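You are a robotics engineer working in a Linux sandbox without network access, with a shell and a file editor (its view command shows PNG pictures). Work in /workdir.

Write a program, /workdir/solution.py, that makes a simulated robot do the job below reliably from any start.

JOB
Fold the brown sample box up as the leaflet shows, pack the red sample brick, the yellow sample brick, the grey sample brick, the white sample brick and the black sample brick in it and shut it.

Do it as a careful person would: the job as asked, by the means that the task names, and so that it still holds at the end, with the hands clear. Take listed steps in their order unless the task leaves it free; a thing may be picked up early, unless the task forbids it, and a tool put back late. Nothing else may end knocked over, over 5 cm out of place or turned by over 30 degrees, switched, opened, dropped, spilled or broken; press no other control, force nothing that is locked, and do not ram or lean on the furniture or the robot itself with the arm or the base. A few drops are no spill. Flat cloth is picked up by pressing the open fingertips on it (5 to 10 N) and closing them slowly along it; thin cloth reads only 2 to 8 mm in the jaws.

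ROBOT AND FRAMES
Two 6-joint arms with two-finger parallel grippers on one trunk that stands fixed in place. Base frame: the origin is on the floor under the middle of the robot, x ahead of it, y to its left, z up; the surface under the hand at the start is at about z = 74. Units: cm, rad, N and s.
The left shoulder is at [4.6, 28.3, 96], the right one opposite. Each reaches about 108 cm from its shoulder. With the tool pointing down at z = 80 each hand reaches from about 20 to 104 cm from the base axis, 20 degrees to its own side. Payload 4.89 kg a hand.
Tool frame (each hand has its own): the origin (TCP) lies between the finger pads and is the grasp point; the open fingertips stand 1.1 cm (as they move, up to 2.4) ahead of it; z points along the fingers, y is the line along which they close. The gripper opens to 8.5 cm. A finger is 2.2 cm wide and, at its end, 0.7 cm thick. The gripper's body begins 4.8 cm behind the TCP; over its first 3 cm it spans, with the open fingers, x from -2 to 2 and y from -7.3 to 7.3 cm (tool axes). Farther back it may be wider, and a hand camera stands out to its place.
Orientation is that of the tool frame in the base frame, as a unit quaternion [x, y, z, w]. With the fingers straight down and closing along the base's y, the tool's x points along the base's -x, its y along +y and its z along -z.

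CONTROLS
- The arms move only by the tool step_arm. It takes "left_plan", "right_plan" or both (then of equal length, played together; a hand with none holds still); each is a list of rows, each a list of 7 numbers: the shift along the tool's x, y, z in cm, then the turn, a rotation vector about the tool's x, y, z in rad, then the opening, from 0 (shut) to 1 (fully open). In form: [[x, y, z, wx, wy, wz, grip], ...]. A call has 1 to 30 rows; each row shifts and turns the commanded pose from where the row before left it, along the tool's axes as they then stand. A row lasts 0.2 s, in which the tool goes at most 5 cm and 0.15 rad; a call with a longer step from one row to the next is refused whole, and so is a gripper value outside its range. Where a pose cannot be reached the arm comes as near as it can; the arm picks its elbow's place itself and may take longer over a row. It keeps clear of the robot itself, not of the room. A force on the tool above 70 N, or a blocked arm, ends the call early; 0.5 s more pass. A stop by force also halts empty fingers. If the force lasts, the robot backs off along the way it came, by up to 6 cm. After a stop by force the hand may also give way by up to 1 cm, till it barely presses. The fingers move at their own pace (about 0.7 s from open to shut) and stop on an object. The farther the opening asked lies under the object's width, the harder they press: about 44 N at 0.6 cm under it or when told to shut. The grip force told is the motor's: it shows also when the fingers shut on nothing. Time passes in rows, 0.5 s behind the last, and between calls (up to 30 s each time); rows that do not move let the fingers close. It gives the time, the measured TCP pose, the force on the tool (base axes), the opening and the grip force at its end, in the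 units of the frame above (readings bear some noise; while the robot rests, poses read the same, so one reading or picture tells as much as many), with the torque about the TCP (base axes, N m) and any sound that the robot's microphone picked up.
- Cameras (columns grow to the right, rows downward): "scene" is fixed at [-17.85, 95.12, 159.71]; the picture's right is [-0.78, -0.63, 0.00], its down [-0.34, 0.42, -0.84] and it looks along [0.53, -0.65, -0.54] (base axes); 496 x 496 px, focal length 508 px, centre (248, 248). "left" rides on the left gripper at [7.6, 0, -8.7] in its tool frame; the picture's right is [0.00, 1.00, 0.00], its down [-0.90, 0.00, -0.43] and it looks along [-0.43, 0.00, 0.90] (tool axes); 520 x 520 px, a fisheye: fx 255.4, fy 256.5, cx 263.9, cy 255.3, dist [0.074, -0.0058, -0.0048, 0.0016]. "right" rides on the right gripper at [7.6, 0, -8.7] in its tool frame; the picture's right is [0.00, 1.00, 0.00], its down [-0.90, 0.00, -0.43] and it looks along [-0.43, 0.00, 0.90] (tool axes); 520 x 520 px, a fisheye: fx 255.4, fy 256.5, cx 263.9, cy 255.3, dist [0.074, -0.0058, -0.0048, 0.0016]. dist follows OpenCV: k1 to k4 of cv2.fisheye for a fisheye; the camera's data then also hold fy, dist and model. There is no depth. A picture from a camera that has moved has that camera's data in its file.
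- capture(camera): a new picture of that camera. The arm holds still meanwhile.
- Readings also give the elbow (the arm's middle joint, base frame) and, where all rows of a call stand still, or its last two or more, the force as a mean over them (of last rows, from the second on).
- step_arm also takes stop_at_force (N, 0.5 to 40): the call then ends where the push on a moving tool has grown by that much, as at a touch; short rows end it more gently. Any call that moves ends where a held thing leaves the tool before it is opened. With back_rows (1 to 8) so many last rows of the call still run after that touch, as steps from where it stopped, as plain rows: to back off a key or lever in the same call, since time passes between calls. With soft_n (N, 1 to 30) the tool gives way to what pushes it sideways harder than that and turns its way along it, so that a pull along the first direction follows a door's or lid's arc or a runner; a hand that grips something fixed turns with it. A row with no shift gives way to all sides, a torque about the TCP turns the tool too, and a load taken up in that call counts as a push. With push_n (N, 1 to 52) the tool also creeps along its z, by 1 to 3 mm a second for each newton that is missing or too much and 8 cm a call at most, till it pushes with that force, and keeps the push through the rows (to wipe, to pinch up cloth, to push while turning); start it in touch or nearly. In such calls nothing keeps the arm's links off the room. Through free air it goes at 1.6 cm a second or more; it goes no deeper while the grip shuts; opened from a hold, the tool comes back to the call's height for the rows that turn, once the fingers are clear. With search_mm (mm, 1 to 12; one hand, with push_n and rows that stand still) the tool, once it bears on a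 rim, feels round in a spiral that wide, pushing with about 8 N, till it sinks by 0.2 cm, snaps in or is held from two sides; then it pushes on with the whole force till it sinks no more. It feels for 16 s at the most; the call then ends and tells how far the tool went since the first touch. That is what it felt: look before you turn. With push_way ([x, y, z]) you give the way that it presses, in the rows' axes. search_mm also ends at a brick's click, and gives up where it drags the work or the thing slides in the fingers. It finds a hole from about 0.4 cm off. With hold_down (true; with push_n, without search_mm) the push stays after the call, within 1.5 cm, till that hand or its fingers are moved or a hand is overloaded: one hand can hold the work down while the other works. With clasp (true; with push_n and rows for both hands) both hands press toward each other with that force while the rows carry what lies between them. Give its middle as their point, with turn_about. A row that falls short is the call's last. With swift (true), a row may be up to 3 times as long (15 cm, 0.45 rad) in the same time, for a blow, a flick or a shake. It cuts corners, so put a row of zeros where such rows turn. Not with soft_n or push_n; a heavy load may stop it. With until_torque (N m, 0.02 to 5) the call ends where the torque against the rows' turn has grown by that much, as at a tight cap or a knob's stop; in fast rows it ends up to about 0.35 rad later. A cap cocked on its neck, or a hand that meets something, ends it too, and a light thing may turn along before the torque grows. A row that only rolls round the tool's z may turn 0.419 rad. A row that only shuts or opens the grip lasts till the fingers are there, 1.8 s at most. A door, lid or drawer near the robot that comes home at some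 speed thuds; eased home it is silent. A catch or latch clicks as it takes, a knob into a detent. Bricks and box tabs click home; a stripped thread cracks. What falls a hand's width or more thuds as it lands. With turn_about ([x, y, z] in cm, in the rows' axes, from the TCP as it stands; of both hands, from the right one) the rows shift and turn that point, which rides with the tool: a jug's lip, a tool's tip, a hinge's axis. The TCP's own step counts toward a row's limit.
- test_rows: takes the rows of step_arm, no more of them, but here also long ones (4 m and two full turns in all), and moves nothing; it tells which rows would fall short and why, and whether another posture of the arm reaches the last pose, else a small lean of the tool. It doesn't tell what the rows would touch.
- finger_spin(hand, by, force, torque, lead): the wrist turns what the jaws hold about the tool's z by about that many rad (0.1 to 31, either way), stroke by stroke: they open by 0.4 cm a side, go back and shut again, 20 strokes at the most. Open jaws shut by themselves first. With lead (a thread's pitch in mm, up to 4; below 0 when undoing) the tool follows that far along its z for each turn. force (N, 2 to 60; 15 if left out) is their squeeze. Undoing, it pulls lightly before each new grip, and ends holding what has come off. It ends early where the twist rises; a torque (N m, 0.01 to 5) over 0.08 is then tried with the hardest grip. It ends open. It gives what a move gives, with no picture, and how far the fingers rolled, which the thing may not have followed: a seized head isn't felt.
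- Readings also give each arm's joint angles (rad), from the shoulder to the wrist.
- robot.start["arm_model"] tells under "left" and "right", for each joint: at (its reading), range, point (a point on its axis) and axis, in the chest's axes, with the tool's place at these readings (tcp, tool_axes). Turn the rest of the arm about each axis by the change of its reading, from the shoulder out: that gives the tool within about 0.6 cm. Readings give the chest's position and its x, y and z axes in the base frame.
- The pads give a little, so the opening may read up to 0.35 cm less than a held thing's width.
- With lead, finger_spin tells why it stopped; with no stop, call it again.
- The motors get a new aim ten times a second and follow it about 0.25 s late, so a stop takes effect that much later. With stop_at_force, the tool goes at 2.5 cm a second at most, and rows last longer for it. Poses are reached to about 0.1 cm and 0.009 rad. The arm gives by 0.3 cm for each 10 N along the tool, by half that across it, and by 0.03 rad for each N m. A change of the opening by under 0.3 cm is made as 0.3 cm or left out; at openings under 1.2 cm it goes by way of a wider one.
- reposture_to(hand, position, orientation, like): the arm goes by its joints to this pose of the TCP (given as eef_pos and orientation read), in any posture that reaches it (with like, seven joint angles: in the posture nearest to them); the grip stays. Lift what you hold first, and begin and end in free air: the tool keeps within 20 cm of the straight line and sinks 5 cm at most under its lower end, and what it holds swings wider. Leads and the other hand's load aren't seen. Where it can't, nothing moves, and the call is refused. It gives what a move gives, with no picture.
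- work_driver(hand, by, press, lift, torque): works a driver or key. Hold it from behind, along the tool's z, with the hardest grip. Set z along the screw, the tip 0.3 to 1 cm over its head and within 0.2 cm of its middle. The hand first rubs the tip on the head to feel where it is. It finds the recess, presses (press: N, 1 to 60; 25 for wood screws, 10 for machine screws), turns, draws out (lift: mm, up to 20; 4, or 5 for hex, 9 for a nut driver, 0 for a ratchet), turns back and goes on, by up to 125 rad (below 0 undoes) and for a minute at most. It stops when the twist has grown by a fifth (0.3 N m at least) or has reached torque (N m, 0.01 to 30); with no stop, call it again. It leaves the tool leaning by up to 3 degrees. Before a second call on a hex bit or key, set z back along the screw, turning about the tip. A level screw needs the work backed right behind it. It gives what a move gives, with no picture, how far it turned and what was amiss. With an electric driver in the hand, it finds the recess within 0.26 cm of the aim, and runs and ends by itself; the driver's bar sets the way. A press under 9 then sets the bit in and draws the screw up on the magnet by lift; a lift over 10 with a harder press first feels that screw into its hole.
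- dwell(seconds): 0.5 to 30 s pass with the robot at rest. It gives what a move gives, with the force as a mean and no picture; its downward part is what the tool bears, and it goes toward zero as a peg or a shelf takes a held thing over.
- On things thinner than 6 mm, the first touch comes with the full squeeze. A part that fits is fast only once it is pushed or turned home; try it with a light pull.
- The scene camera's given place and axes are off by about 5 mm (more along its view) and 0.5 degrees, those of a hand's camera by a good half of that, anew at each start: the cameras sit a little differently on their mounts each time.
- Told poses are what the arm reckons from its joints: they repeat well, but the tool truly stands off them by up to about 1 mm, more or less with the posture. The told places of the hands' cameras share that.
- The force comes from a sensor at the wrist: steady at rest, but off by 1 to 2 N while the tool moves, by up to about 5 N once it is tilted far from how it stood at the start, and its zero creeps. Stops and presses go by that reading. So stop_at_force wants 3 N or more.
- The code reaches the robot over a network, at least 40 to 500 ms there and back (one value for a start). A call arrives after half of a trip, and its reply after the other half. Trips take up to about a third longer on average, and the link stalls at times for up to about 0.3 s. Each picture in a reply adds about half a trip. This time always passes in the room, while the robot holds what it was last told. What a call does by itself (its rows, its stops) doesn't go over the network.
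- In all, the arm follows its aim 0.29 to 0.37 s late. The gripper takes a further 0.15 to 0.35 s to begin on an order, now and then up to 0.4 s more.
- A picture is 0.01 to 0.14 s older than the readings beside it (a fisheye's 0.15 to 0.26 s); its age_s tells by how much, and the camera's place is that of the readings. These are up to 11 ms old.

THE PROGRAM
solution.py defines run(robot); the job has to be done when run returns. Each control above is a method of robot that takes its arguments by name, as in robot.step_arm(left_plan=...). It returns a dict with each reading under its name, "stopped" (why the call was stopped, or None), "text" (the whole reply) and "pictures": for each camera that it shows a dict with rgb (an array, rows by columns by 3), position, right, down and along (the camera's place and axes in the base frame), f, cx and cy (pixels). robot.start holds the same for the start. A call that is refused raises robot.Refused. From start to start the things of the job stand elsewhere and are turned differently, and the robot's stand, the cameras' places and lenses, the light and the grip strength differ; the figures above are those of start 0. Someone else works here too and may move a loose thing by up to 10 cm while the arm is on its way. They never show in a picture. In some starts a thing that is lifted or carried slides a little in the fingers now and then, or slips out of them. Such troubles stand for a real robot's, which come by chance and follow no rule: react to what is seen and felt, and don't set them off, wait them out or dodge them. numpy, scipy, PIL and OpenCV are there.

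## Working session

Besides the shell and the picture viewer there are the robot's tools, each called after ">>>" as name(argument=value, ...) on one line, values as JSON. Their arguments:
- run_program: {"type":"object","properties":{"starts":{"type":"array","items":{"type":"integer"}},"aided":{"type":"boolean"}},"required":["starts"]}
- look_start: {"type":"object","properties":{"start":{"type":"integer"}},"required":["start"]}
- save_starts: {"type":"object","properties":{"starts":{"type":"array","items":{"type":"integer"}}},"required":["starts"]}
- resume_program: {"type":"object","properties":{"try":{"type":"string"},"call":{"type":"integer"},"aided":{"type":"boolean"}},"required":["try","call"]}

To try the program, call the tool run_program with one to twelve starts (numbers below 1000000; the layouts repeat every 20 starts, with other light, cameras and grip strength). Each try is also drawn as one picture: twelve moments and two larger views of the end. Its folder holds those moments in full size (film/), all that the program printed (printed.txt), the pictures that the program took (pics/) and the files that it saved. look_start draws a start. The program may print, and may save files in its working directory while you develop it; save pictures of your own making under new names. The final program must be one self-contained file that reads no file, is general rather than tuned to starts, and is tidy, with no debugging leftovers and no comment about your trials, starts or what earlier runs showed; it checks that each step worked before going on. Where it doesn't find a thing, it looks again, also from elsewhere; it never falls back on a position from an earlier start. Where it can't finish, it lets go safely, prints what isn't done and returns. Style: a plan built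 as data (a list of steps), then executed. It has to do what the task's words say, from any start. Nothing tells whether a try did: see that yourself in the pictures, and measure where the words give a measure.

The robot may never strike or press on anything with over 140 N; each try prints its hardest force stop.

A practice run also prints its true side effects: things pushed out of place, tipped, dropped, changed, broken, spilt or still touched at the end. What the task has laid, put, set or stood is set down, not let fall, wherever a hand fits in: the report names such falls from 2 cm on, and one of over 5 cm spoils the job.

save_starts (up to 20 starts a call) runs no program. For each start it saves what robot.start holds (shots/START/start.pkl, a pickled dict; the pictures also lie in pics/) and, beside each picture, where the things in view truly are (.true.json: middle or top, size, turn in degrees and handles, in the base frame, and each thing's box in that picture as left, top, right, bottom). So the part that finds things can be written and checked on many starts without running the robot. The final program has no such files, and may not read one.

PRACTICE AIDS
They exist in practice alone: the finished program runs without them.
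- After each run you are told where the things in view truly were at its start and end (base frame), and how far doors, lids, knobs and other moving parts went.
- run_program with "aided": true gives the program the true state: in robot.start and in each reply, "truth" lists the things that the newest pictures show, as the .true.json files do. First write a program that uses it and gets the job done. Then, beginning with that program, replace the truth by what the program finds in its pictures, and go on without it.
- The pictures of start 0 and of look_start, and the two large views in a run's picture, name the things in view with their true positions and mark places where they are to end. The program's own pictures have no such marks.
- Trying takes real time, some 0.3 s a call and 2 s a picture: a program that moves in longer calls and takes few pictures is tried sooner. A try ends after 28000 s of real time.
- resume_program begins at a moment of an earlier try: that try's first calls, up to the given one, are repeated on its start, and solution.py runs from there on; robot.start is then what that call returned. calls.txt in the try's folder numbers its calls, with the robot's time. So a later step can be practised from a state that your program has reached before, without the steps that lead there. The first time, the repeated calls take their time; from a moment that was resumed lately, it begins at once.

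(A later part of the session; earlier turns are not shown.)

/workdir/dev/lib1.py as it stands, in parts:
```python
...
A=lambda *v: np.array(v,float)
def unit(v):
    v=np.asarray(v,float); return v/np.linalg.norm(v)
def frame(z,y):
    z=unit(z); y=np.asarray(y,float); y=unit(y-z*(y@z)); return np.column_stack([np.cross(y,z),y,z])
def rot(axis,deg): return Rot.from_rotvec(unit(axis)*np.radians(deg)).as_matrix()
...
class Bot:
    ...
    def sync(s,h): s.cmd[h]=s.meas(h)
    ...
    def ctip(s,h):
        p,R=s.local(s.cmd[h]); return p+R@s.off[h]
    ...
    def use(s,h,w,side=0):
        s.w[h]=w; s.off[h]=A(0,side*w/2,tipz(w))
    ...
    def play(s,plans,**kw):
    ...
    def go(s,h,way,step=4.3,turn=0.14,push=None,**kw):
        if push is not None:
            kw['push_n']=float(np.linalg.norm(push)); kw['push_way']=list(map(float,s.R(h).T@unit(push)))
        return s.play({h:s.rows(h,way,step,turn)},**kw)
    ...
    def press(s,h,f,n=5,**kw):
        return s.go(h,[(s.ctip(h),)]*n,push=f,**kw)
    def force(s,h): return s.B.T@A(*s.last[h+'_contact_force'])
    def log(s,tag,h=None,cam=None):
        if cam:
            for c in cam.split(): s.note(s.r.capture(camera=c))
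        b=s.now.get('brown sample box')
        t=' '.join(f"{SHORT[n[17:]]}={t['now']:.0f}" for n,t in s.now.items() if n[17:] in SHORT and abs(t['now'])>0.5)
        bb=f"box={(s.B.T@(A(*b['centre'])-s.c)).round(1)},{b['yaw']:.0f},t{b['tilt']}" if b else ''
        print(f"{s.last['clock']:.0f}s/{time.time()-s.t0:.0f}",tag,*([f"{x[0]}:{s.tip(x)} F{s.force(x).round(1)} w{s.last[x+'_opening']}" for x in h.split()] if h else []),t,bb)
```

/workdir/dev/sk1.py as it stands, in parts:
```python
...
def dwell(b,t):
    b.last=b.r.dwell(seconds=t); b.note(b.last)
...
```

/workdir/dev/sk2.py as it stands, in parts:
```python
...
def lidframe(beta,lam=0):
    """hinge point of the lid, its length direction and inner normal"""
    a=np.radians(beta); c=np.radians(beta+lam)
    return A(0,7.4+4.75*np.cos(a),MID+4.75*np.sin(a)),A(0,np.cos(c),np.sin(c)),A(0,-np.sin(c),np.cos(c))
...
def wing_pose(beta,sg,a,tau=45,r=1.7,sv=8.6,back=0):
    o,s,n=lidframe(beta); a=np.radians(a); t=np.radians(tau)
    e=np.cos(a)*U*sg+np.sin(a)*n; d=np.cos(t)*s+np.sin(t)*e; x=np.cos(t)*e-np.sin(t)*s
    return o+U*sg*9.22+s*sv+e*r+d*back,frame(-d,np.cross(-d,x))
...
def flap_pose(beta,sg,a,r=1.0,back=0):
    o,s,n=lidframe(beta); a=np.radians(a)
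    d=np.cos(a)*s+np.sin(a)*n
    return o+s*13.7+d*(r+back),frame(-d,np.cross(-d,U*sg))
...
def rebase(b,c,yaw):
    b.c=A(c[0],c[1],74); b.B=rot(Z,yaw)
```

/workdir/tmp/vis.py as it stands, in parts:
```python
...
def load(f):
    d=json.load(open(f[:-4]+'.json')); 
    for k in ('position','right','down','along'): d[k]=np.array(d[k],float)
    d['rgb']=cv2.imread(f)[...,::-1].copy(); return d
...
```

View /workdir/tmp/a.png

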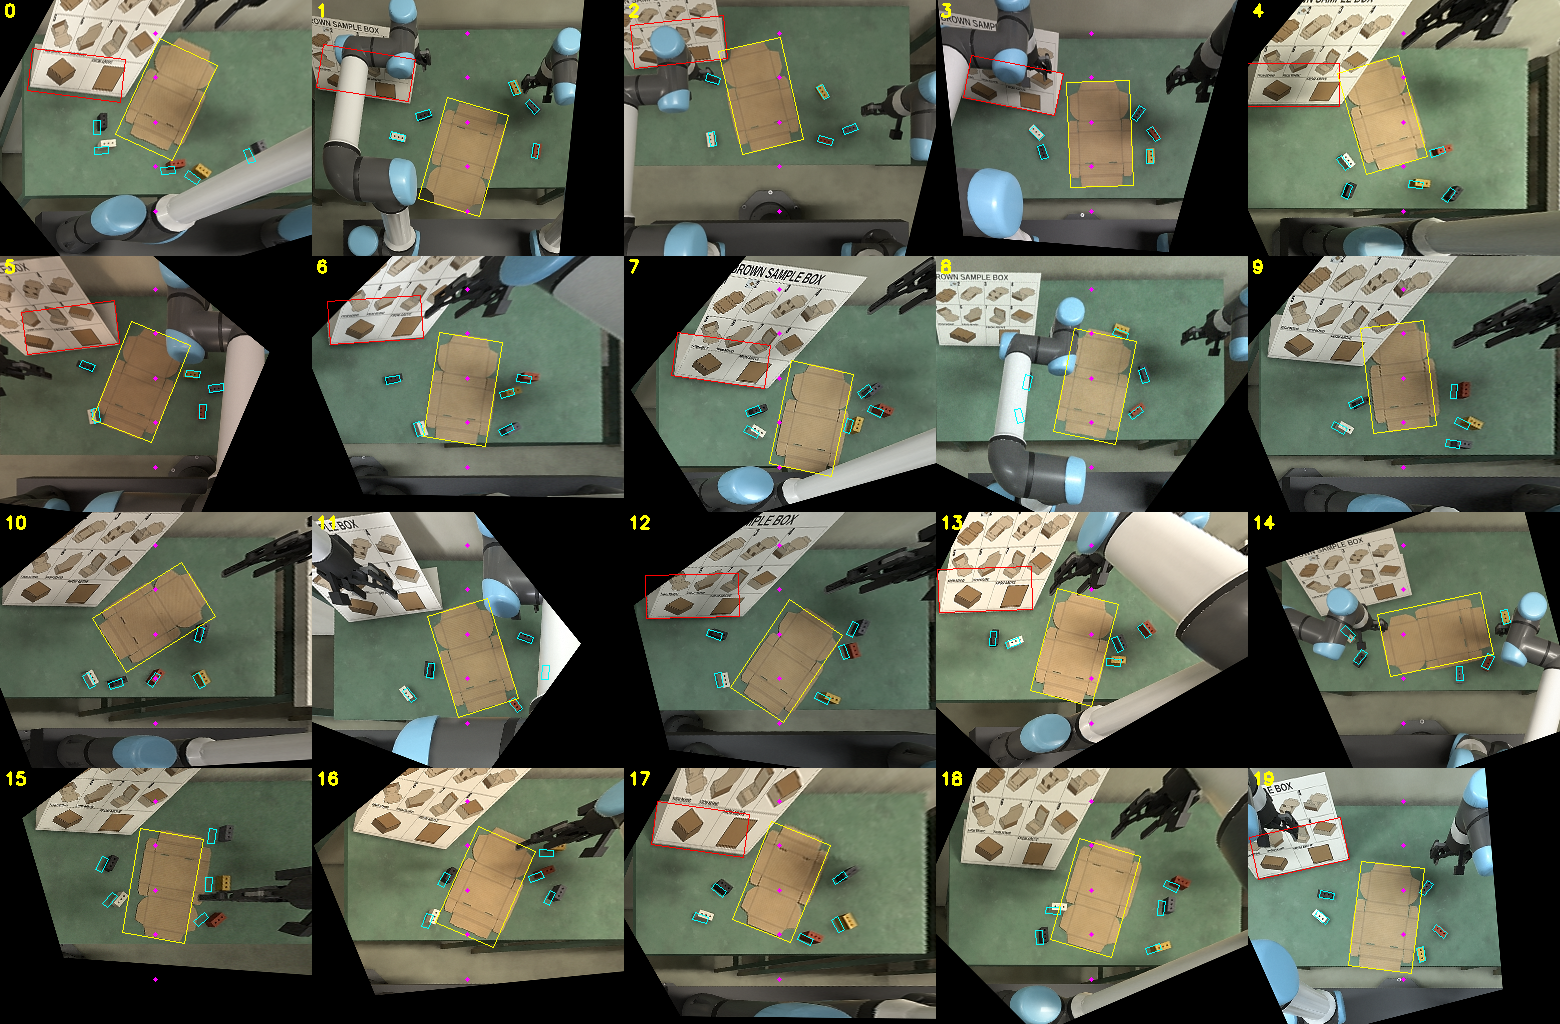

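```bash
cd /workdir; cat > dev/kin.py <<'E'
def turn_angle(axis,a,b):
    a=a-axis*(a@axis); b=b-axis*(b@axis)
    return np.arctan2(axis@cross(a,b),a@b)
def cross(a,b): return np.array([a[1]*b[2]-a[2]*b[1],a[2]*b[0]-a[0]*b[2],a[0]*b[1]-a[1]*b[0]])
def spin(k,t):
    K=np.array([[0,-k[2],k[1]],[k[2],0,-k[0]],[-k[1],k[0],0]])
    return np.eye(3)+np.sin(t)*K+(1-np.cos(t))*K@K
class Arm:
    J=[0,1,3,4,5,6]
    def __init__(s,model,start):
        C=np.array(start['chest axes'],float).T; o=A(*start['chest position'])
        s.q0=np.array(model['at'])[s.J]; s.lim=np.array(model['range'])[s.J]
        s.P=np.array(model['point'])[s.J]@C.T+o; s.ax=np.array([unit(a) for a in np.array(model['axis'])[s.J]])@C.T
        s.p0=C@A(*model['tcp'])+o; s.R0=Rot.from_matrix(C@np.array(model['tool_axes']).T).as_matrix()
        s.back=(s.p0-s.P[4])@s.R0[:,2]; W=s.p0-s.back*s.R0[:,2]; n=s.ax[1]
        s.side=(W-s.P[0])@n; s.drop=(W-s.P[3])@s.ax[4]; s.sign=np.sign(cross(n,s.R0[:,2])@s.ax[4])
        flat=lambda v:v-n*(v@n)
        s.l1=np.linalg.norm(flat(s.P[2]-s.P[1])); s.l2=np.linalg.norm(flat(s.P[3]-s.P[2]))
    def fk(s,q):
        R=np.eye(3); t=np.zeros(3); pts=[]
        for P,a,d in zip(s.P,s.ax,q-s.q0):
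            pts.append(R@P+t); Q=R@spin(a,d); t=pts[-1]-Q@P; R=Q
        return R@s.p0+t,R@s.R0,pts
    def ik(s,p,R):
        z=R[:,2]; W=p-s.back*z; r=(W-s.P[0])*A(1,1,0); L=np.linalg.norm(r)
        if L<abs(s.side)+3: return None
        n=(s.side*r+np.sqrt(L*L-s.side**2)*cross(Z,r))/L**2
        b=s.sign*unit(cross(n,z)); d=W-s.drop*b-s.P[0]; d-=n*(d@n); D=np.linalg.norm(d)
        c=(s.l1**2+D*D-s.l2**2)/(2*s.l1*D)
        if abs(c)>=1: return None
        upper=spin(n,-np.arccos(c))@d*s.l1/D
        Q=np.eye(3); q=[]
        for a,(old,new) in zip(s.ax,((s.ax[1],n),(s.P[2]-s.P[1],upper),(s.P[3]-s.P[2],d-upper),(s.ax[4],b),(s.R0[:,2],z),(s.R0[:,0],R[:,0]))):
            q.append(turn_angle(Q@a,Q@old,new)); Q=Q@spin(a,q[-1])
        mid=s.lim.mean(1)
        return (s.q0+q-mid+np.pi)%(2*np.pi)-np.pi+mid
    def margin(s,q): return -9 if q is None else min(np.min(q-s.lim[:,0]),np.min(s.lim[:,1]-q),q[4]-0.15)
E
cat > tmp/t1.py <<'E'
exec(open('dev/lib1.py').read()); exec(open('dev/sk1.py').read()); exec(open('dev/sk2.py').read()); exec(open('dev/kin.py').read())
import pickle
st=pickle.load(open('shots/3/start.pkl','rb'))
arms={h:Arm(st['arm_model'][h],st) for h in H}
if __name__=='__main__':
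  for h in H:
    a=arms[h]; print(a.back,a.side,a.drop,a.l1,a.l2,a.sign,a.ik(a.p0,a.R0),a.q0)
    rng=np.random.default_rng(0); t=time.time(); e=0
    for i in range(200):
        q=a.q0+rng.uniform(-.6,.6,6); p,R,_=a.fk(q); e=max(e,abs(a.ik(p,R)-q).max())
    print(e,(time.time()-t)/200)
  def show(h,c,yaw,poses,tag):
    B=rot(Z,yaw); print(tag,h,c,yaw)
    for t,R in poses:
        R=B@R; p=A(*c,74)+B@t-2.4*R[:,2]; q=arms[h].ik(p,R); print('  ',q, round(arms[h].margin(q),2),(p-24.2*R[:,2]).round())
  F=np.diag([-1,-1,1.])
  show('right',(55,0),180,[wing_pose(39+min(16,a/4),-1,a,tau=40) for a in (0,40,80,125)],'far wing')
  show('right',(55,0),180,[wing_pose(39+min(16,a/4),1,a,tau=40) for a in (0,40,80,125)],'near wing')
  for sg in (1,-1): show('right',(55,0),180,[flap_pose(50,sg,a) for a in (0,40,80,125)],'flap')
  for sg in (1,-1): show('right',(50,-10),-90,[flap_pose(50,sg,a) for a in (0,40,80,125)],'flap')
E
python3 tmp/t1.py
```

```text
24.209151711112696 -13.40062966072734 10.000002648529787 42.499602905823174 39.190964448959214 -1.0 [0.09 0.32 1.61 1.93 1.57 0.09] [0.09 0.32 1.61 1.93 1.57 0.09]
0.00010228943893864084 0.00025519251823425293
24.196060943334903 13.39668870758781 -9.998053506230063 42.50289235005532 39.207359367590854 1.0 [0.05 0.08 1.74 1.81 1.57 0.05] [0.05 0.08 1.74 1.81 1.57 0.05]
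0.0001687667532042081 0.00024752259254455565
far wing right (55, 0) 180
   [-0.07  0.97  1.04  1.05  0.99  2.42] 0.63 [ 83. -34.  95.]
   [0.11 0.76 1.19 1.44 1.32 2.3 ] 0.75 [ 79. -20. 108.]
   [0.26 0.56 1.49 1.93 1.62 1.98] 1.08 [ 67. -12. 112.]
   [0.29 0.4  1.97 2.74 1.67 1.35] 0.9 [ 53. -14. 111.]
near wing right (55, 0) 180
   [-0.25  1.01  2.82  4.61  0.74  0.44] 0.04 [ 27. -34.  95.]
   [0.29 0.14 2.58 3.28 1.53 1.19] 0.28 [ 31. -20. 108.]
   [0.41 0.16 2.15 2.38 1.69 1.84] 0.71 [ 43. -12. 112.]
   [0.27 0.34 1.82 1.8  1.46 2.31] 0.74 [ 57. -14. 111.]
flap right (55, 0) 180
   [-0.17  0.21  2.11  2.18  0.89 -0.23] 0.74 [ 55. -37. 109.]
   [0.18 0.23 1.93 2.15 1.57 0.18] 0.94 [ 55. -19. 116.]
   [0.48 0.48 1.65 1.76 2.18 0.59] 0.79 [ 55.  -2. 109.]
   [0.61 0.93 1.2  0.71 2.53 1.45] 0.44 [55.  8. 91.]
flap right (55, 0) 180
   [-0.17  0.21  2.11  2.18  0.89  2.92] 0.14 [ 55. -37. 109.]
   [ 0.18  0.23  1.93  2.15  1.57 -2.96] 0.1 [ 55. -19. 116.]
   [ 0.48  0.48  1.65  1.76  2.18 -2.55] 0.51 [ 55.  -2. 109.]
   [ 0.61  0.93  1.2   0.71  2.53 -1.7 ] 0.44 [55.  8. 91.]
flap right (50, -10) -90
   [ 0.22  1.18  0.31  0.8   1.43 -1.4 ] 0.27 [ 87. -10. 109.]
   [ 0.28  0.59  1.39  1.98  1.57 -1.29] 1.35 [ 69. -10. 116.]
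   [ 0.37  0.51  1.93  3.1   1.8  -1.28] 0.94 [ 52. -10. 109.]
   [ 0.45  1.    1.9   4.38  2.02 -1.53] 0.39 [ 42. -10.  91.]
flap right (50, -10) -90
   [0.22 1.18 0.31 0.8  1.43 1.74] 0.27 [ 87. -10. 109.]
   [0.28 0.59 1.39 1.98 1.57 1.85] 1.21 [ 69. -10. 116.]
   [0.37 0.51 1.93 3.1  1.8  1.86] 0.94 [ 52. -10. 109.]
   [0.45 1.   1.9  4.38 2.02 1.61] 0.39 [ 42. -10.  91.]
```

```bash
cd /workdir; cat > dev/sk3.py <<'E'
def arms(b):
    if not hasattr(b,'arm'):
        import pickle
        st=b.r.start
        b.arm={h:Arm(st['arm_model'][h],st) for h in H}
    return b.arm
def travel(b,h,t,R,n=8,lift=0):
    """joint-space move to tip t, orientation R (box frame)"""
    a=arms(b)[h]; b.sync(h); q0=a.ik(*b.cmd[h]); Rw=b.B@R; q1=a.ik(b.c+b.B@np.asarray(t,float)-Rw@b.off[h],Rw)
    assert a.margin(q1)>0,(q1,)
    n=int(max(2,abs(q1-q0).max()/0.12)); way=[]; t0=b.ctip(h)
    for k in np.linspace(0,1,n+1)[1:]:
        Q=a.fk(q0+(q1-q0)*k)[1]; way.append((t0+(t-t0)*k+Z*lift*np.sin(np.pi*k),b.B.T@Q))
    b.go(h,way+[(t,R)],turn=0.148)
def torque(b,h): return b.B.T@A(*b.last[h+'_ft_torque'])
E
cat > dev/e19.py <<'E'
def run(robot):
    b=Bot(robot); rebase(b,(55,0),180)
    h='right'; sg=-1
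    b.use('left',0); b.use(h,6); b.off[h]=A(0,0,2.4)
    W=lambda be,a,**k: wing_pose(be,sg,a,tau=55,r=2.3,**k)
    travel(b,h,*W(39,0,back=8),lift=12)
    b.go(h,[W(39,0)]); b.log('at wing',h,cam=h)
    b.go(h,[(*W(39,0),0)]*4); b.log('clamp',h); print(torque(b,h))
    for aa in ((15,30,45,60),(75,90),(105,120),(128,135)):
        b.go(h,[W(39,a) for a in aa]); b.log('wing',h); print(torque(b,h))
    for t in (1,2,4,8,15,30):
        dwell(b,t); print(t,b.B.T@A(*b.last[h+'_ft_torque'])@lidframe(39)[1],b.force(h))
    b.log('held',h,cam='scene')
    for a in (125,115,105,95,85):
        b.go(h,[W(39,a)]); print(a,torque(b,h)@lidframe(39)[1])
    b.go(h,[(*W(39,85),3)]*3+[W(39,85,back=8)]); b.log('free',h,cam=h)
    dwell(b,10); b.log('later',h,cam=h)
E
cat dev/lib1.py dev/sk1.py dev/sk2.py dev/kin.py dev/sk3.py dev/e19.py > solution.py
```

```text
(no output)
```

>>> resume_program(try="023_start3", call=186, aided=true)

```text
start 3: the program crashed; ended at 426 s after 0 calls; force stops 0; side effects: sample box front is still touched; sample box inner is still touched; picture: runs/024_start3/film.png
truly, at the start (base frame, cm): brown sample box middle [48.6, -4.0, 74.1], turned -88.0 degrees; red sample brick middle [54.6, -27.9, 74.9], turned 36.0 degrees; brown sample box inside top [48.8, -4.0, 74.3], turned -88.0 degrees; yellow sample brick middle [44.5, -26.2, 74.9], turned 2.0 degrees; grey sample brick middle [63.9, -21.0, 74.9], turned -35.0 degrees; white sample brick middle [55.2, 24.6, 74.9], turned 44.0 degrees; black sample brick middle [46.6, 21.9, 74.9], turned -162.0 degrees; leaflet middle [76.5, 35.3, 87.3], turned -101.0 degrees; brown sample box left lid wing middle [67.6, 7.6, 74.1], turned to 0.0 degrees (shut 90.0, open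 0.0); brown sample box left back ear middle [57.9, 8.3, 74.1], turned to 0.0 degrees (shut 90.0, open 0.0); brown sample box right back ear middle [58.7, -15.7, 74.1], turned to 0.0 degrees (shut 90.0, open 0.0); brown sample box right side middle [49.0, -16.0, 74.1], turned to 0.0 degrees (shut 90.0, open 0.0); brown sample box left side middle [48.2, 8.0, 74.1], turned to 0.0 degrees (shut 90.0, open 0.0); brown sample box right lid wing middle [68.3, -14.4, 74.1], turned to 0.0 degrees (shut 90.0, open 0.0); brown sample box lid middle [67.6, -3.4, 74.1], turned to 0.0 degrees (shut 90.0, open 0.0); brown sample box right front ear middle [39.0, -16.4, 74.1], turned to -0.0 degrees (shut 90.0, open 0.0)
truly, at the end (base frame, cm): brown sample box middle [54.9, 0.1, 74.2], turned -180.0 degrees; red sample brick middle [54.9, -0.1, 75.3], turned -89.0 degrees; brown sample box inside top [54.9, -0.1, 74.4], turned -180.0 degrees; yellow sample brick middle [51.4, -0.2, 75.3], turned -89.0 degrees; grey sample brick middle [47.9, -0.2, 75.3], turned -89.0 degrees; white sample brick middle [58.2, 0.0, 75.3], turned -89.0 degrees; black sample brick middle [61.7, 0.0, 75.3], turned 92.0 degrees; brown sample box inner wall middle [54.9, 6.9, 76.7], turned to 96.2 degrees (shut 90.0, open 0.0); brown sample box front wall middle [54.9, 7.5, 76.7], turned to 89.5 degrees (shut 90.0, open 0.0); brown sample box wall top middle [54.9, 7.2, 79.0], turned to 84.3 degrees (shut 90.0, open 0.0); brown sample box right front ear middle [48.2, 7.2, 76.6], turned to 89.6 degrees (shut 90.0, open 0.0); brown sample box left side middle [64.5, 0.1, 76.6], turned to 90.7 degrees (shut 90.0, open 0.0); brown sample box right side middle [45.3, 0.1, 76.6], turned to 90.6 degrees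 (shut 90.0, open 0.0); brown sample box left back ear middle [61.9, -6.8, 76.5], turned to 94.4 degrees (shut 90.0, open 0.0); brown sample box right back ear middle [47.9, -6.9, 76.5], turned to 92.7 degrees (shut 90.0, open 0.0); brown sample box back wall middle [54.9, -9.2, 75.6], turned to 38.5 degrees (shut 90.0, open 0.0)
truly, parts that move: brown sample box left lid wing turns from 90 (shut) to 0 (open) degrees: 0 at the start, 0 to 0.7 on the way, 0.7 at the end; brown sample box left back ear turns from 90 (shut) to 0 (open) degrees: 0 at the start, 0 to 94.5 on the way, 94.4 at the end; brown sample box right back ear turns from 90 (shut) to 0 (open) degrees: 0 at the start, 0 to 92.8 on the way, 92.7 at the end; brown sample box right side turns from 90 (shut) to 0 (open) degrees: 0 at the start, 0 to 90.6 on the way, 90.6 at the end; brown sample box left side turns from 90 (shut) to 0 (open) degrees: 0 at the start, 0 to 90.7 on the way, 90.7 at the end; brown sample box right lid wing turns from 90 (shut) to 0 (open) degrees: 0 at the start, 0 to 71.1 on the way, 71.1 at the end; brown sample box lid turns from 90 (shut) to 0 (open) degrees: 0 at the start, -0.8 to 0 on the way, -0.8 at the end; brown sample box right front ear turns from 90 (shut) to 0 (open) degrees: -0 at the start, -0 to 89.6 on the way, 89.6 at the end
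Traceback (most recent call last):
  File "solution.py", line 319, in run
    travel(b,h,*W(39,0,back=8),lift=12)
    ~~~~~~^^^^^^^^^^^^^^^^^^^^^^^^^^^^^
  File "solution.py", line 308, in travel
    assert a.margin(q1)>0,(q1,)
           ^^^^^^^^^^^^^^
AssertionError: (None,)
```

```bash
cd /workdir; cat > tmp/t2.py <<'E'
__name__='x'
exec(open('tmp/t1.py').read())
def show(h,c,yaw,poses,tag):
    B=rot(Z,yaw); print(tag,h,c,yaw)
    for t,R in poses:
        R=B@R; p=A(*c,74)+B@t-2.4*R[:,2]; q=arms[h].ik(p,R); print('  ',q, round(arms[h].margin(q),2),(p-24.2*R[:,2]).round())
E
cat > tmp/t3.py <<'E'
exec(open('tmp/t2.py').read())
for tau in (45,55):
  show('right',(55,0),180,[wing_pose(39,-1,0,tau=tau,r=2.3,back=4)]+[wing_pose(39,-1,a,tau=tau,r=2.3) for a in (0,40,80,135)],'far wing')
E
python3 tmp/t3.py
```

```text
far wing right (55, 0) 180
   [-0.07  1.12  0.7   0.79  1.05  2.38] 0.67 [ 88. -35.  96.]
   [-0.05  1.06  0.88  0.91  1.03  2.39] 0.66 [ 85. -32.  94.]
   [0.06 0.81 1.15 1.38 1.27 2.15] 0.91 [ 80. -24. 105.]
   [0.15 0.53 1.61 2.03 1.44 1.83] 1.23 [ 68. -19. 111.]
   [0.13 0.42 2.2  3.19 1.4  1.2 ] 0.66 [ 49. -23. 106.]
far wing right (55, 0) 180
   [-0.03  1.42  0.15  0.4   1.14  2.34] 0.11 [ 92. -31.  94.]
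   [-0.01  1.23  0.58  0.65  1.12  2.34] 0.54 [ 88. -30.  92.]
   [0.11 0.91 0.97 1.21 1.39 2.17] 0.89 [ 83. -20. 104.]
   [0.21 0.57 1.53 1.94 1.6  1.89] 1.16 [ 68. -15. 111.]
   [0.22 0.46 2.2  3.28 1.62 1.29] 0.67 [ 47. -19. 105.]
```

```bash
cd /workdir; sed -i 's/tau=55/tau=52/; s/W(39,0,back=8)/W(39,0,back=4)/' dev/e19.py; cat dev/lib1.py dev/sk1.py dev/sk2.py dev/kin.py dev/sk3.py dev/e19.py > solution.py
```

```text
(no output)
```

>>> resume_program(try="023_start3", call=186, aided=true)

```text
start 3: the program ran to its end; ended at 530 s after 24 calls; force stops 0; side effects: sample box front is still touched; sample box inner is still touched; picture: runs/025_start3/film.png
truly, at the start (base frame, cm): brown sample box middle [48.6, -4.0, 74.1], turned -88.0 degrees; red sample brick middle [54.6, -27.9, 74.9], turned 36.0 degrees; brown sample box inside top [48.8, -4.0, 74.3], turned -88.0 degrees; yellow sample brick middle [44.5, -26.2, 74.9], turned 2.0 degrees; grey sample brick middle [63.9, -21.0, 74.9], turned -35.0 degrees; white sample brick middle [55.2, 24.6, 74.9], turned 44.0 degrees; black sample brick middle [46.6, 21.9, 74.9], turned -162.0 degrees; leaflet middle [76.5, 35.3, 87.3], turned -101.0 degrees; brown sample box left lid wing middle [67.6, 7.6, 74.1], turned to 0.0 degrees (shut 90.0, open 0.0); brown sample box left back ear middle [57.9, 8.3, 74.1], turned to 0.0 degrees (shut 90.0, open 0.0); brown sample box right back ear middle [58.7, -15.7, 74.1], turned to 0.0 degrees (shut 90.0, open 0.0); brown sample box right side middle [49.0, -16.0, 74.1], turned to 0.0 degrees (shut 90.0, open 0.0); brown sample box left side middle [48.2, 8.0, 74.1], turned to 0.0 degrees (shut 90.0, open 0.0); brown sample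 box right lid wing middle [68.3, -14.4, 74.1], turned to 0.0 degrees (shut 90.0, open 0.0); brown sample box lid middle [67.6, -3.4, 74.1], turned to 0.0 degrees (shut 90.0, open 0.0); brown sample box right front ear middle [39.0, -16.4, 74.1], turned to -0.0 degrees (shut 90.0, open 0.0)
truly, at the end (base frame, cm): brown sample box middle [54.9, 0.1, 74.2], turned -180.0 degrees; red sample brick middle [54.9, -0.1, 75.3], turned -89.0 degrees; brown sample box inside top [54.9, -0.1, 74.4], turned -180.0 degrees; yellow sample brick middle [51.4, -0.2, 75.3], turned -89.0 degrees; grey sample brick middle [47.9, -0.2, 75.3], turned -89.0 degrees; white sample brick middle [58.2, 0.0, 75.3], turned -89.0 degrees; black sample brick middle [61.7, 0.0, 75.3], turned 92.0 degrees; brown sample box inner wall middle [54.9, 6.9, 76.7], turned to 96.2 degrees (shut 90.0, open 0.0); brown sample box front wall middle [54.9, 7.5, 76.6], turned to 89.5 degrees (shut 90.0, open 0.0); brown sample box wall top middle [54.9, 7.2, 79.0], turned to 84.3 degrees (shut 90.0, open 0.0); brown sample box left front ear middle [61.6, 7.2, 76.6], turned to 89.6 degrees (shut 90.0, open 0.0); brown sample box right front ear middle [48.2, 7.2, 76.6], turned to 89.6 degrees (shut 90.0, open 0.0); brown sample box left lid wing middle [64.4, -15.7, 82.8], turned to 79.5 degrees (shut 90.0, open 0.0); brown sample box left side middle [64.5, 0.1, 76.6], turned to 90.5 degrees (shut 90.0, open 0.0); brown sample box right side middle [45.3, 0.1, 76.6], turned to 90.5 degrees (shut 90.0, open 0.0); brown sample box lid flap middle [54.9, -23.5, 86.6], turned to -0.0 degrees (shut 90.0, open 0.0)
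truly, parts that move: brown sample box left lid wing turns from 90 (shut) to 0 (open) degrees: 0 at the start, -0.1 to 133.5 on the way, 79.5 at the end; brown sample box left back ear turns from 90 (shut) to 0 (open) degrees: 0 at the start, 0 to 94.4 on the way, 94.4 at the end; brown sample box right back ear turns from 90 (shut) to 0 (open) degrees: 0 at the start, 0 to 92.7 on the way, 92.7 at the end; brown sample box right side turns from 90 (shut) to 0 (open) degrees: 0 at the start, 0 to 90.6 on the way, 90.5 at the end; brown sample box left side turns from 90 (shut) to 0 (open) degrees: 0 at the start, 0 to 90.7 on the way, 90.5 at the end; brown sample box right lid wing turns from 90 (shut) to 0 (open) degrees: 0 at the start, 0 to 0 on the way, 0 at the end; brown sample box lid turns from 90 (shut) to 0 (open) degrees: 0 at the start, -0.8 to 2.1 on the way, 0.5 at the end; brown sample box right front ear turns from 90 (shut) to 0 (open) degrees: -0 at the start, -0 to 89.6 on the way, 89.6 at the end
433s/20 at wing r:[-11.57  17.77   8.56] F[-3.2 -1.4  0.2] w6.01 Iw=96 Fw=90 Wt=84 Lw=1 RFe=90 Ls=91 Rs=91 Lid=-1 box=[ 0.1 -0.1  0.2],-180,t0
436s/24 clamp r:[-11.56  17.81   8.54] F[-3.4 -1.5  0.8] w0.33 Iw=96 Fw=90 Wt=84 RFe=90 Ls=91 Rs=91 box=[ 0.1 -0.1  0.2],-180,t0
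[ 0.01 -0.18  0.37]
439s/32 wing r:[-10.47  16.57  10.12] F[-1.9 -0.7  0. ] w0.33 Iw=96 Fw=90 Wt=84 Lw=58 RFe=90 Ls=91 Rs=91 Lid=2 box=[ 0.1 -0.1  0.2],-180,t0
[-0.03 -0.38 -0.06]
441s/37 wing r:[-9.28 16.34 10.35] F[ 0.  -0.6 -0.1] w0.33 Iw=96 Fw=90 Wt=84 Lw=88 RFe=90 Lid=2 Ls=91 Rs=91 box=[ 0.1 -0.1  0.2],-180,t0
[-0.07 -0.06 -0.1 ]
442s/43 wing r:[-8.19 16.52 10.13] F[ 2.9 -2.1 -0.4] w0.33 Iw=96 Fw=90 Wt=84 Lw=118 RFe=90 Lid=2 Ls=91 Rs=91 box=[ 0.  -0.1  0.2],-179,t0
[-0.    0.19 -0.11]
444s/46 wing r:[-7.68 16.74  9.88] F[ 4.2 -2.7 -1. ] w0.33 Iw=96 Fw=90 Wt=84 Lw=133 RFe=90 Lid=2 Ls=91 Rs=91 box=[ 0.  -0.1  0.2],-179,t0
[ 0.03  0.33 -0.19]
1 0.08062863888105892 [ 3.7 -3.1 -1. ]
2 0.08396533138341465 [ 3.5 -2.8 -1. ]
4 0.08062863888105892 [ 3.5 -3.1 -1.3]
8 0.05102105612685147 [ 3.3 -3.  -0.9]
15 0.10060632522241238 [ 3.6 -2.9 -1.4]
30 0.1161492444515518 [ 3.6 -2.8 -1.7]
509s/167 held r:[-7.69 16.76  9.86] F[ 3.6 -2.8 -1.7] w0.33 Iw=96 Fw=90 Wt=84 Lw=134 RFe=90 Lid=1 Ls=90 Rs=90 box=[ 0.  -0.1  0.2],-179,t0
125 0.18647256207689222
115 0.15614708580703943
105 0.1380278362639704
95 0.05144370589384531
85 -0.10064879389519318
518s/199 free r:[-10.1   16.22  18.32] F[-0.1 -0.3 -0.5] w3.0 Iw=96 Fw=90 Wt=84 LFe=90 RFe=90 Lw=80 Ls=90 Rs=90 box=[ 0.1 -0.1  0.2],-180,t0
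530s/225 later r:[-10.12  16.21  18.31] F[ 0.  -0.2 -0.4] w3.0 Iw=96 Fw=90 Wt=84 LFe=90 RFe=90 Lw=80 Ls=90 Rs=90 box=[ 0.1 -0.1  0.2],-180,t0
```

```bash
cd /workdir; cat >> dev/kin.py <<'E'
    def balls(s,q):
        p,R,P=s.fk(q); x,y,z=R.T; W=p-s.back*z; E=P[2]+(P[1]-P[0])*0.95; out=[]
        for a,b,r in ((P[1],E,5.5),(E,P[2],6),(P[2],P[3],4.2),(P[3]-(P[4]-P[3])*0.2,P[4],4.2),(P[4]-(W-P[4])*0.2,W,4.2),(W-2*z,p-11*z,4.2),
                      (p-6*z-5.3*y,p-6*z+5.3*y,2.2),(p-9*z+8*x,p-11*z-4.5*x,2.6)):
            n=int(np.linalg.norm(b-a)/r*1.5)+2
            out.append(np.column_stack([np.linspace(a,b,n),np.full(n,r)]))
        return np.vstack(out)
def gap(a,b): return float(np.min(np.linalg.norm(a[:,None,:3]-b[None,:,:3],axis=2)-a[:,3:]-b[:,3]))
E
cat >> dev/sk3.py <<'E'
class Fold:
    def __init__(s,beta,part,tau,flip=1,sv=8.6):
        o,l,s.n=lidframe(beta)
        if part==0: s.o=o+l*13.7; s.e=l; side=U
        else: s.o=o+U*part*9.22+l*sv; s.e=U*part; side=l
        t=np.radians(tau); s.d=np.cos(t)*side+np.sin(t)*s.e; s.ax=np.cross(s.e,s.n); s.R=frame(-s.d,s.n*flip); s.lead=1.1*abs(np.cos(t))
    def clamp(s,a,r=2.0,back=0):
        Q=rot(s.ax,a); return s.o+Q@(s.e*r+s.d*back),Q@s.R
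    def straddle(s,a,r=3.1,back=0):
        """tool middle tip, orientation and opening with the upper finger's corner on the panel at angle a"""
        c,sn=np.cos(np.radians(a)),np.sin(np.radians(a)); w=r*sn+0.125*max(0,-c)+0.125+0.5*np.clip((140-a)/40,0,1)
        top=r*sn+0.125*max(0,-c)
        return s.o+s.e*(r*c+0.125*sn+s.lead)+s.n*(top-w/2)+s.d*back,s.R,w
E
cat > tmp/t3.py <<'E'
exec(open('tmp/t2.py').read()); exec(open('dev/sk3.py').read())
def Q(h,c,yaw,t,R):
    B=rot(Z,yaw); R=B@R; p=A(*c,74)+B@t-2.4*R[:,2]; return arms[h].ik(p,R)
res=[]
for yaw in (-195,-180,-165,-150,-135,-120,-105,-90):
  for x in (45,50,55,60):
    for y in (-20,-10,0,10):
        qh=max((Q('left',(x,y),yaw,A(0,-7.07,1.2),frame(-Z,V*f)) for f in (1,-1)),key=arms['left'].margin); Bh=arms['left'].balls(qh)
        out=[]
        for part,taus in ((1,(40,)),(-1,(40,)),(0,(60,90,120))):
            best=(-99,)
            for tau in taus:
              for flip in (1,-1):
                f=Fold(40,part,tau,flip)
                qs=[Q('right',(x,y),yaw,*f.clamp(a,back=k)) for a,k in ((0,4),(0,0),(40,0),(80,0),(80,4),(120,0))]
                m=min(arms['right'].margin(q) for q in qs)
                if m>0 and np.abs(np.diff(qs,axis=0)).max()<2.5:
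                    g=min(gap(arms['right'].balls(q),Bh) for q in qs)
                    best=max(best,(round(min(m*20,g),1),round(m,2),round(g,1),tau,flip))
            out.append(best)
        res.append((min(o[0] for o in out),yaw,x,y,out))
res.sort(reverse=True)
for r in res[:25]: print(str(r).replace('np.float64',''))
E
python3 tmp/t3.py
```

```text
Traceback (most recent call last):
  File "/workdir/tmp/t3.py", line 8, in <module>
    qh=max((Q('left',(x,y),yaw,A(0,-7.07,1.2),frame(-Z,V*f)) for f in (1,-1)),key=arms['left'].margin); Bh=arms['left'].balls(qh)
                                                                                  ~~~~^^^^^^^^
TypeError: 'function' object is not subscriptable
```

```bash
cd /workdir; sed -i 's/^def arms(b):/def get_arms(b):/; s/a=arms(b)\[h\]/a=get_arms(b)[h]/' dev/sk3.py; python3 tmp/t3.py
```

```text
(4.8, -195, 60, 10, [((5.5), (0.28), 14.3, 40, -1), ((12.1), (0.61), 15.8, 40, 1), (4.8, (0.32), 4.8, 120, 1)])
(4.5, -150, 45, -20, [((6.0), (0.3), 12.1, 40, 1), (8.4, (0.53), 8.4, 40, -1), (4.5, (0.23), 4.5, 60, 1)])
((4.4), -150, 45, -10, [((4.4), (0.22), 12.1, 40, 1), ((8.1), (0.4), 13.8, 40, 1), (4.8, (0.35), 4.8, 60, 1)])
((4.3), -195, 55, 10, [((4.3), (0.21), 14.5, 40, -1), ((12.1), (0.61), 15.8, 40, 1), (4.8, (0.58), 4.8, 120, 1)])
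((3.4), -195, 50, 10, [((3.4), (0.17), 14.8, 40, -1), ((12.1), (0.61), 15.8, 40, 1), (4.8, (0.59), 4.8, 120, 1)])
(3.0, -165, 50, -20, [((3.3), (0.17), 12.1, 40, 1), ((11.9), (0.59), 14.9, 40, 1), (3.0, (0.31), 3.0, 60, 1)])
((2.9), -195, 45, 10, [((2.9), (0.15), 15.1, 40, -1), ((11.8), (0.59), 15.8, 40, 1), (4.8, (0.58), 4.8, 120, 1)])
((2.2), -180, 55, 10, [((2.2), (0.11), 15.8, 40, -1), ((14.8), (0.74), 15.8, 40, 1), (4.0, (0.53), 4.0, 120, 1)])
((1.6), -165, 45, -20, [((1.6), (0.08), 12.1, 40, 1), ((11.7), (0.59), 12.1, 40, -1), (3.2, (0.19), 3.2, 60, 1)])
((1.5), -180, 60, -20, [((1.5), (0.08), 12.1, 40, 1), ((6.8), (0.34), 15.8, 40, 1), (4.0, (0.25), 4.0, 60, 1)])
((1.1), -165, 50, -10, [((1.1), (0.06), 12.1, 40, 1), ((12.0), (0.6), 15.8, 40, 1), (3.9, (0.28), 3.9, 60, 1)])
((1.0), -165, 50, 10, [((1.0), (0.05), 15.8, 40, -1), ((5.4), (0.27), 15.8, 40, 1), (3.1, (0.72), 3.1, 120, 1)])
(0.9, -180, 60, 10, [((4.3), (0.22), 15.8, 40, -1), ((8.0), (0.4), 15.8, 40, 1), (0.9, (0.17), 0.9, 60, 1)])
((0.7), -180, 60, 0, [((0.7), (0.04), 15.8, 40, -1), ((9.9), (0.49), 15.8, 40, 1), (3.4, (0.71), 3.4, 120, 1)])
(-99, -90, 60, 10, [(-99,), (-99,), (-99,)])
(-99, -90, 60, 0, [(-99,), (-99,), (-99,)])
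(-99, -90, 60, -10, [(-99,), (-99,), (-99,)])
(-99, -90, 60, -20, [(-99,), (-99,), (-99,)])
(-99, -90, 55, 10, [((7.6), (0.38), 12.1, 40, 1), (-99,), (-99,)])
(-99, -90, 55, 0, [((10.6), (0.53), 12.1, 40, 1), (-99,), (-99,)])
(-99, -90, 55, -10, [((11.0), (0.55), 12.1, 40, 1), (-99,), (-99,)])
(-99, -90, 55, -20, [(9.4, (0.48), 9.4, 40, 1), (-99,), (-99,)])
(-99, -90, 50, 10, [(12.1, (0.63), 12.1, 40, 1), (-99,), (-99,)])
(-99, -90, 50, 0, [(12.1, (0.72), 12.1, 40, 1), (-99,), (-99,)])
(-99, -90, 50, -10, [(12.1, (0.82), 12.1, 40, 1), (-99,), (-99,)])
```

```bash
cd /workdir; cat >> dev/sk3.py <<'E'
def goW(b,h,steps,step=1.5,**kw):
    """steps: (middle tip, R, w)"""
    rows=[]; c0=b.cmd[h]
    for p,R,w in steps:
        b.use(h,w,0); r=b.rows(h,[(p,R)],step=step); rows+=r
        P,Q=b.cmd[h]
        for row in r: P=P+Q@A(*row[:3]); Q=Q@Rot.from_rotvec(row[3:6]).as_matrix()
        b.cmd[h]=(P,Q)
    b.cmd[h]=c0
    return b.play({h:rows},**kw)
def phase1(b,h,f,top=125):
    b.use(h,5); b.off[h]=A(0,0,2.4)
    travel(b,h,*f.clamp(0,back=4),lift=8)
    b.go(h,[f.clamp(0)]+[(*f.clamp(0),0)]*4); b.log('clamp',h)
    b.go(h,[f.clamp(a) for a in np.linspace(0,top,17)[1:]]); b.log('turned',h)
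    b.go(h,[f.clamp(a) for a in np.linspace(top,75,8)[1:]])
    b.go(h,[(*f.clamp(75),3)]*3+[f.clamp(75,back=5)]); b.log('free',h)
def phase2(b,h,f,top):
    p,R,w=f.straddle(90); b.use(h,w)
    travel(b,h,p+f.e*2.5+f.d*3,R,lift=3)
    goW(b,h,[(p+f.e*x,R,w) for x in (2.5,1.5,0.7,0)]); b.log('at 90',h,cam=h)
    goW(b,h,[f.straddle(a) for a in (100,110,120,130,130)]); b.log('at 130',h)
    goW(b,h,[f.straddle(a) for a in (140,140,top,top,top,top)]); b.log('at top',h,cam=h)
    p,R,w=f.straddle(top)
    goW(b,h,[(p+f.n*0.8,R,3.5)]*3+[(p+f.n*1.2+f.e*5.5,R,3.5),(p+f.n*1.2+f.e*5.5+f.d*3,R,3.5)]); b.log('free',h,cam=h)
def carry(b,H,c,yaw,G,RH,lift=0.4):
    b.sync(H); b.go(H,[(G+Z*lift,RH)]); c0=b.c.copy(); y0=np.degrees(np.arctan2(b.B[1,0],b.B[0,0])); d=(yaw-y0+180)%360-180
    for k in (1,2):
        rebase(b,c0+(A(*c,74)-c0)*k/2,y0+d*k/2); b.go(H,[(G+Z*lift,RH)],step=2,turn=0.1)
    b.go(H,[(G,RH)])
E
cat > dev/e20.py <<'E'
def run(robot):
    robot.start['arm_model']
    b=Bot(robot); rebase(b,(55,0),180)
    h='right'; H='left'; b.use(H,0); b.off[H]=A(0,0,2.4); RH=frame(-Z,-V); G=A(0,-7.07,1.2)
    b.go(h,[(b.ctip(h)+Z*8,)])
    carry(b,H,(47,-11),-150,G,RH); b.press(H,(0,0,-20),5,hold_down=True); b.log('moved',H,cam=h)
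    phase2(b,h,Fold(39,-1,40,1),146)
    f=Fold(39,1,40,1); phase1(b,h,f); phase2(b,h,f,150)
    f=Fold(39,0,60,1); phase1(b,h,f,115); phase2(b,h,f,163)
    b.log('end',cam='scene')
E
cat dev/lib1.py dev/sk1.py dev/sk2.py dev/kin.py dev/sk3.py dev/e20.py > solution.py; tail -3 runs/025_start3/calls.txt
```

```text
208 518.7 s capture
209 529.6 s dwell
210 529.9 s capture
```

```bash
cd /workdir; python3 - <<'E'
s=open('dev/sk3.py').read()
s=s.replace("""    travel(b,h,*f.clamp(0,back=4),lift=8)
""","""    over(b,h,*f.clamp(0,back=4))
""").replace("""[f.clamp(75,back=5)]); b.log('free',h)""","""[f.clamp(a,back=6) for a in (75,50,25)]); b.log('free',h)""")
s=s.replace("def phase2(b,h,f,top):","def phase2(b,h,f,top,far=False):").replace("    travel(b,h,p+f.e*2.5+f.d*3,R,lift=3)\n","    if far: over(b,h,p+f.e*2.5+f.d*2,R)\n    else: b.go(h,[(p+f.e*2.5+f.d*2,R)])\n")
s+='''def over(b,h,t,R,z=22):
    b.sync(h); t0=b.ctip(h); b.go(h,[(A(t0[0],t0[1],max(z,t0[2])),)]); travel(b,h,A(t[0],t[1],max(z,t[2])),R); b.go(h,[(t,R)])
'''
open('dev/sk3.py','w').write(s)
s=open('dev/e20.py').read().replace("146)","146,True)"); open('dev/e20.py','w').write(s)
E
cat dev/lib1.py dev/sk1.py dev/sk2.py dev/kin.py dev/sk3.py dev/e20.py > solution.py
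cat > tmp/t3.py <<'E'
exec(open('tmp/t2.py').read()); exec(open('dev/sk3.py').read())
for part,tau in ((-1,40),(1,40),(0,60)):
    f=Fold(39,part,tau,1); p,R,w=f.straddle(90); t=f.clamp(0,back=4)[0]; p2=p+f.e*2.5+f.d*2
    show('right',(47,-11),-150,[(A(t[0],t[1],22),R),(t,R),f.clamp(125),f.clamp(75,back=6),f.clamp(25,back=6),(p2,R),(A(p2[0],p2[1],22),R),f.straddle(160)[:2]],str(part))
E
python3 tmp/t3.py
```

```text
-1 right (47, -11) -150
   None -9 [ 92. -27. 109.]
   None -9 [ 92. -27.  97.]
   [-0.08  0.37  2.07  2.61  1.13 -2.57] 0.49 [ 57. -32. 108.]
   [ 0.08  0.52  1.45  1.72  1.46 -1.85] 1.21 [ 72. -24. 115.]
   [ 0.07  1.08  0.56  0.85  1.45 -1.24] 0.53 [ 89. -23. 106.]
   [ 0.04  1.34  0.22  0.51  1.34 -0.96] 0.18 [ 91. -25.  97.]
   None -9 [ 91. -25. 109.]
   [ 0.01  1.05  0.85  0.85  1.37 -0.98] 0.82 [ 85. -28.  96.]
1 right (47, -11) -150
   [-0.83 -0.15  2.33  1.43  0.72 -1.37] 0.53 [ 38. -58. 109.]
   [-0.83  0.15  2.47  1.87  0.72 -1.37] 0.39 [ 38. -58.  97.]
   [-0.04  0.34  1.9   1.76  1.54  1.44] 0.97 [ 60. -31. 108.]
   [-0.26 -0.11  2.29  2.15  1.31  0.6 ] 0.57 [ 45. -39. 115.]
   [-0.77 -0.15  2.55  2.05  0.83 -0.7 ] 0.31 [ 37. -53. 106.]
   [-0.83  0.11  2.52  1.89  0.71 -1.36] 0.35 [ 37. -56.  97.]
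   [-0.83 -0.2   2.37  1.43  0.71 -1.36] 0.49 [ 37. -56. 109.]
   [-0.63  0.28  2.47  2.21  0.59 -1.09] 0.4 [ 43. -52.  96.]
0 right (47, -11) -150
   [-0.55  0.21  1.94  1.58  0.71 -1.09] 0.56 [ 56. -57. 110.]
   [-0.55  0.32  2.02  1.76  0.71 -1.09] 0.56 [ 56. -57. 104.]
   [ 0.4   0.9   2.26  4.35  2.44 -1.13] 0.42 [ 34. -16.  93.]
   [ 0.04  0.01  2.48  3.15  1.65 -0.62] 0.38 [ 38. -27. 113.]
   [-0.47  0.06  2.2   2.2   0.89 -0.89] 0.67 [ 50. -49. 113.]
   [-0.52  0.31  2.02  1.79  0.69 -1.05] 0.54 [ 56. -55. 104.]
   [-0.52  0.21  1.95  1.62  0.69 -1.05] 0.54 [ 56. -55. 110.]
   [-0.44  0.37  2.15  2.06  0.65 -0.94] 0.5 [ 54. -50.  99.]
```

```bash
cd /workdir; cat > dev/e20.py <<'E'
def run(robot):
    robot.start['arm_model']
    b=Bot(robot); rebase(b,(55,0),180)
    h='right'; H='left'; b.use(H,0); b.off[H]=A(0,0,2.4); RH=frame(-Z,-V); G=A(0,-7.07,1.2)
    b.go(h,[(b.ctip(h)+Z*8,)])
    b.press(H,(0,0,-20),5,hold_down=True)
    phase2(b,h,Fold(39,-1,40,1),146,True)
    b.go(h,[(b.ctip(h)+Z*10+U*3,)])
    carry(b,H,(47,-11),-150,G,RH); b.press(H,(0,0,-20),5,hold_down=True); b.log('moved',H,cam=h)
    f=Fold(39,1,40,1); phase1(b,h,f); phase2(b,h,f,150)
    f=Fold(39,0,60,1); phase1(b,h,f,115); phase2(b,h,f,163)
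    b.log('end',cam='scene')
E
cat dev/lib1.py dev/sk1.py dev/sk2.py dev/kin.py dev/sk3.py dev/e20.py > solution.py
cat > tmp/t3.py <<'E'
exec(open('tmp/t2.py').read()); exec(open('dev/sk3.py').read())
for part,tau in ((-1,40),):
    f=Fold(39,part,tau,1); p,R,w=f.straddle(90); t=f.clamp(0,back=4)[0]; p2=p+f.e*2.5+f.d*2
    show('right',(55,0),-180,[(p2,R),(A(p2[0],p2[1],22),R),f.straddle(160)[:2]],str(part))
E
python3 tmp/t3.py
```

```text
-1 right (55, 0) -180
   [-0.07  1.03  0.87  0.94  0.99 -0.72] 0.83 [ 86. -34.  97.]
   [-0.07  0.95  0.72  0.71  0.99 -0.72] 0.68 [ 86. -34. 109.]
   [-0.06  0.88  1.21  1.13  0.98 -0.72] 0.83 [ 79. -33.  96.]
```

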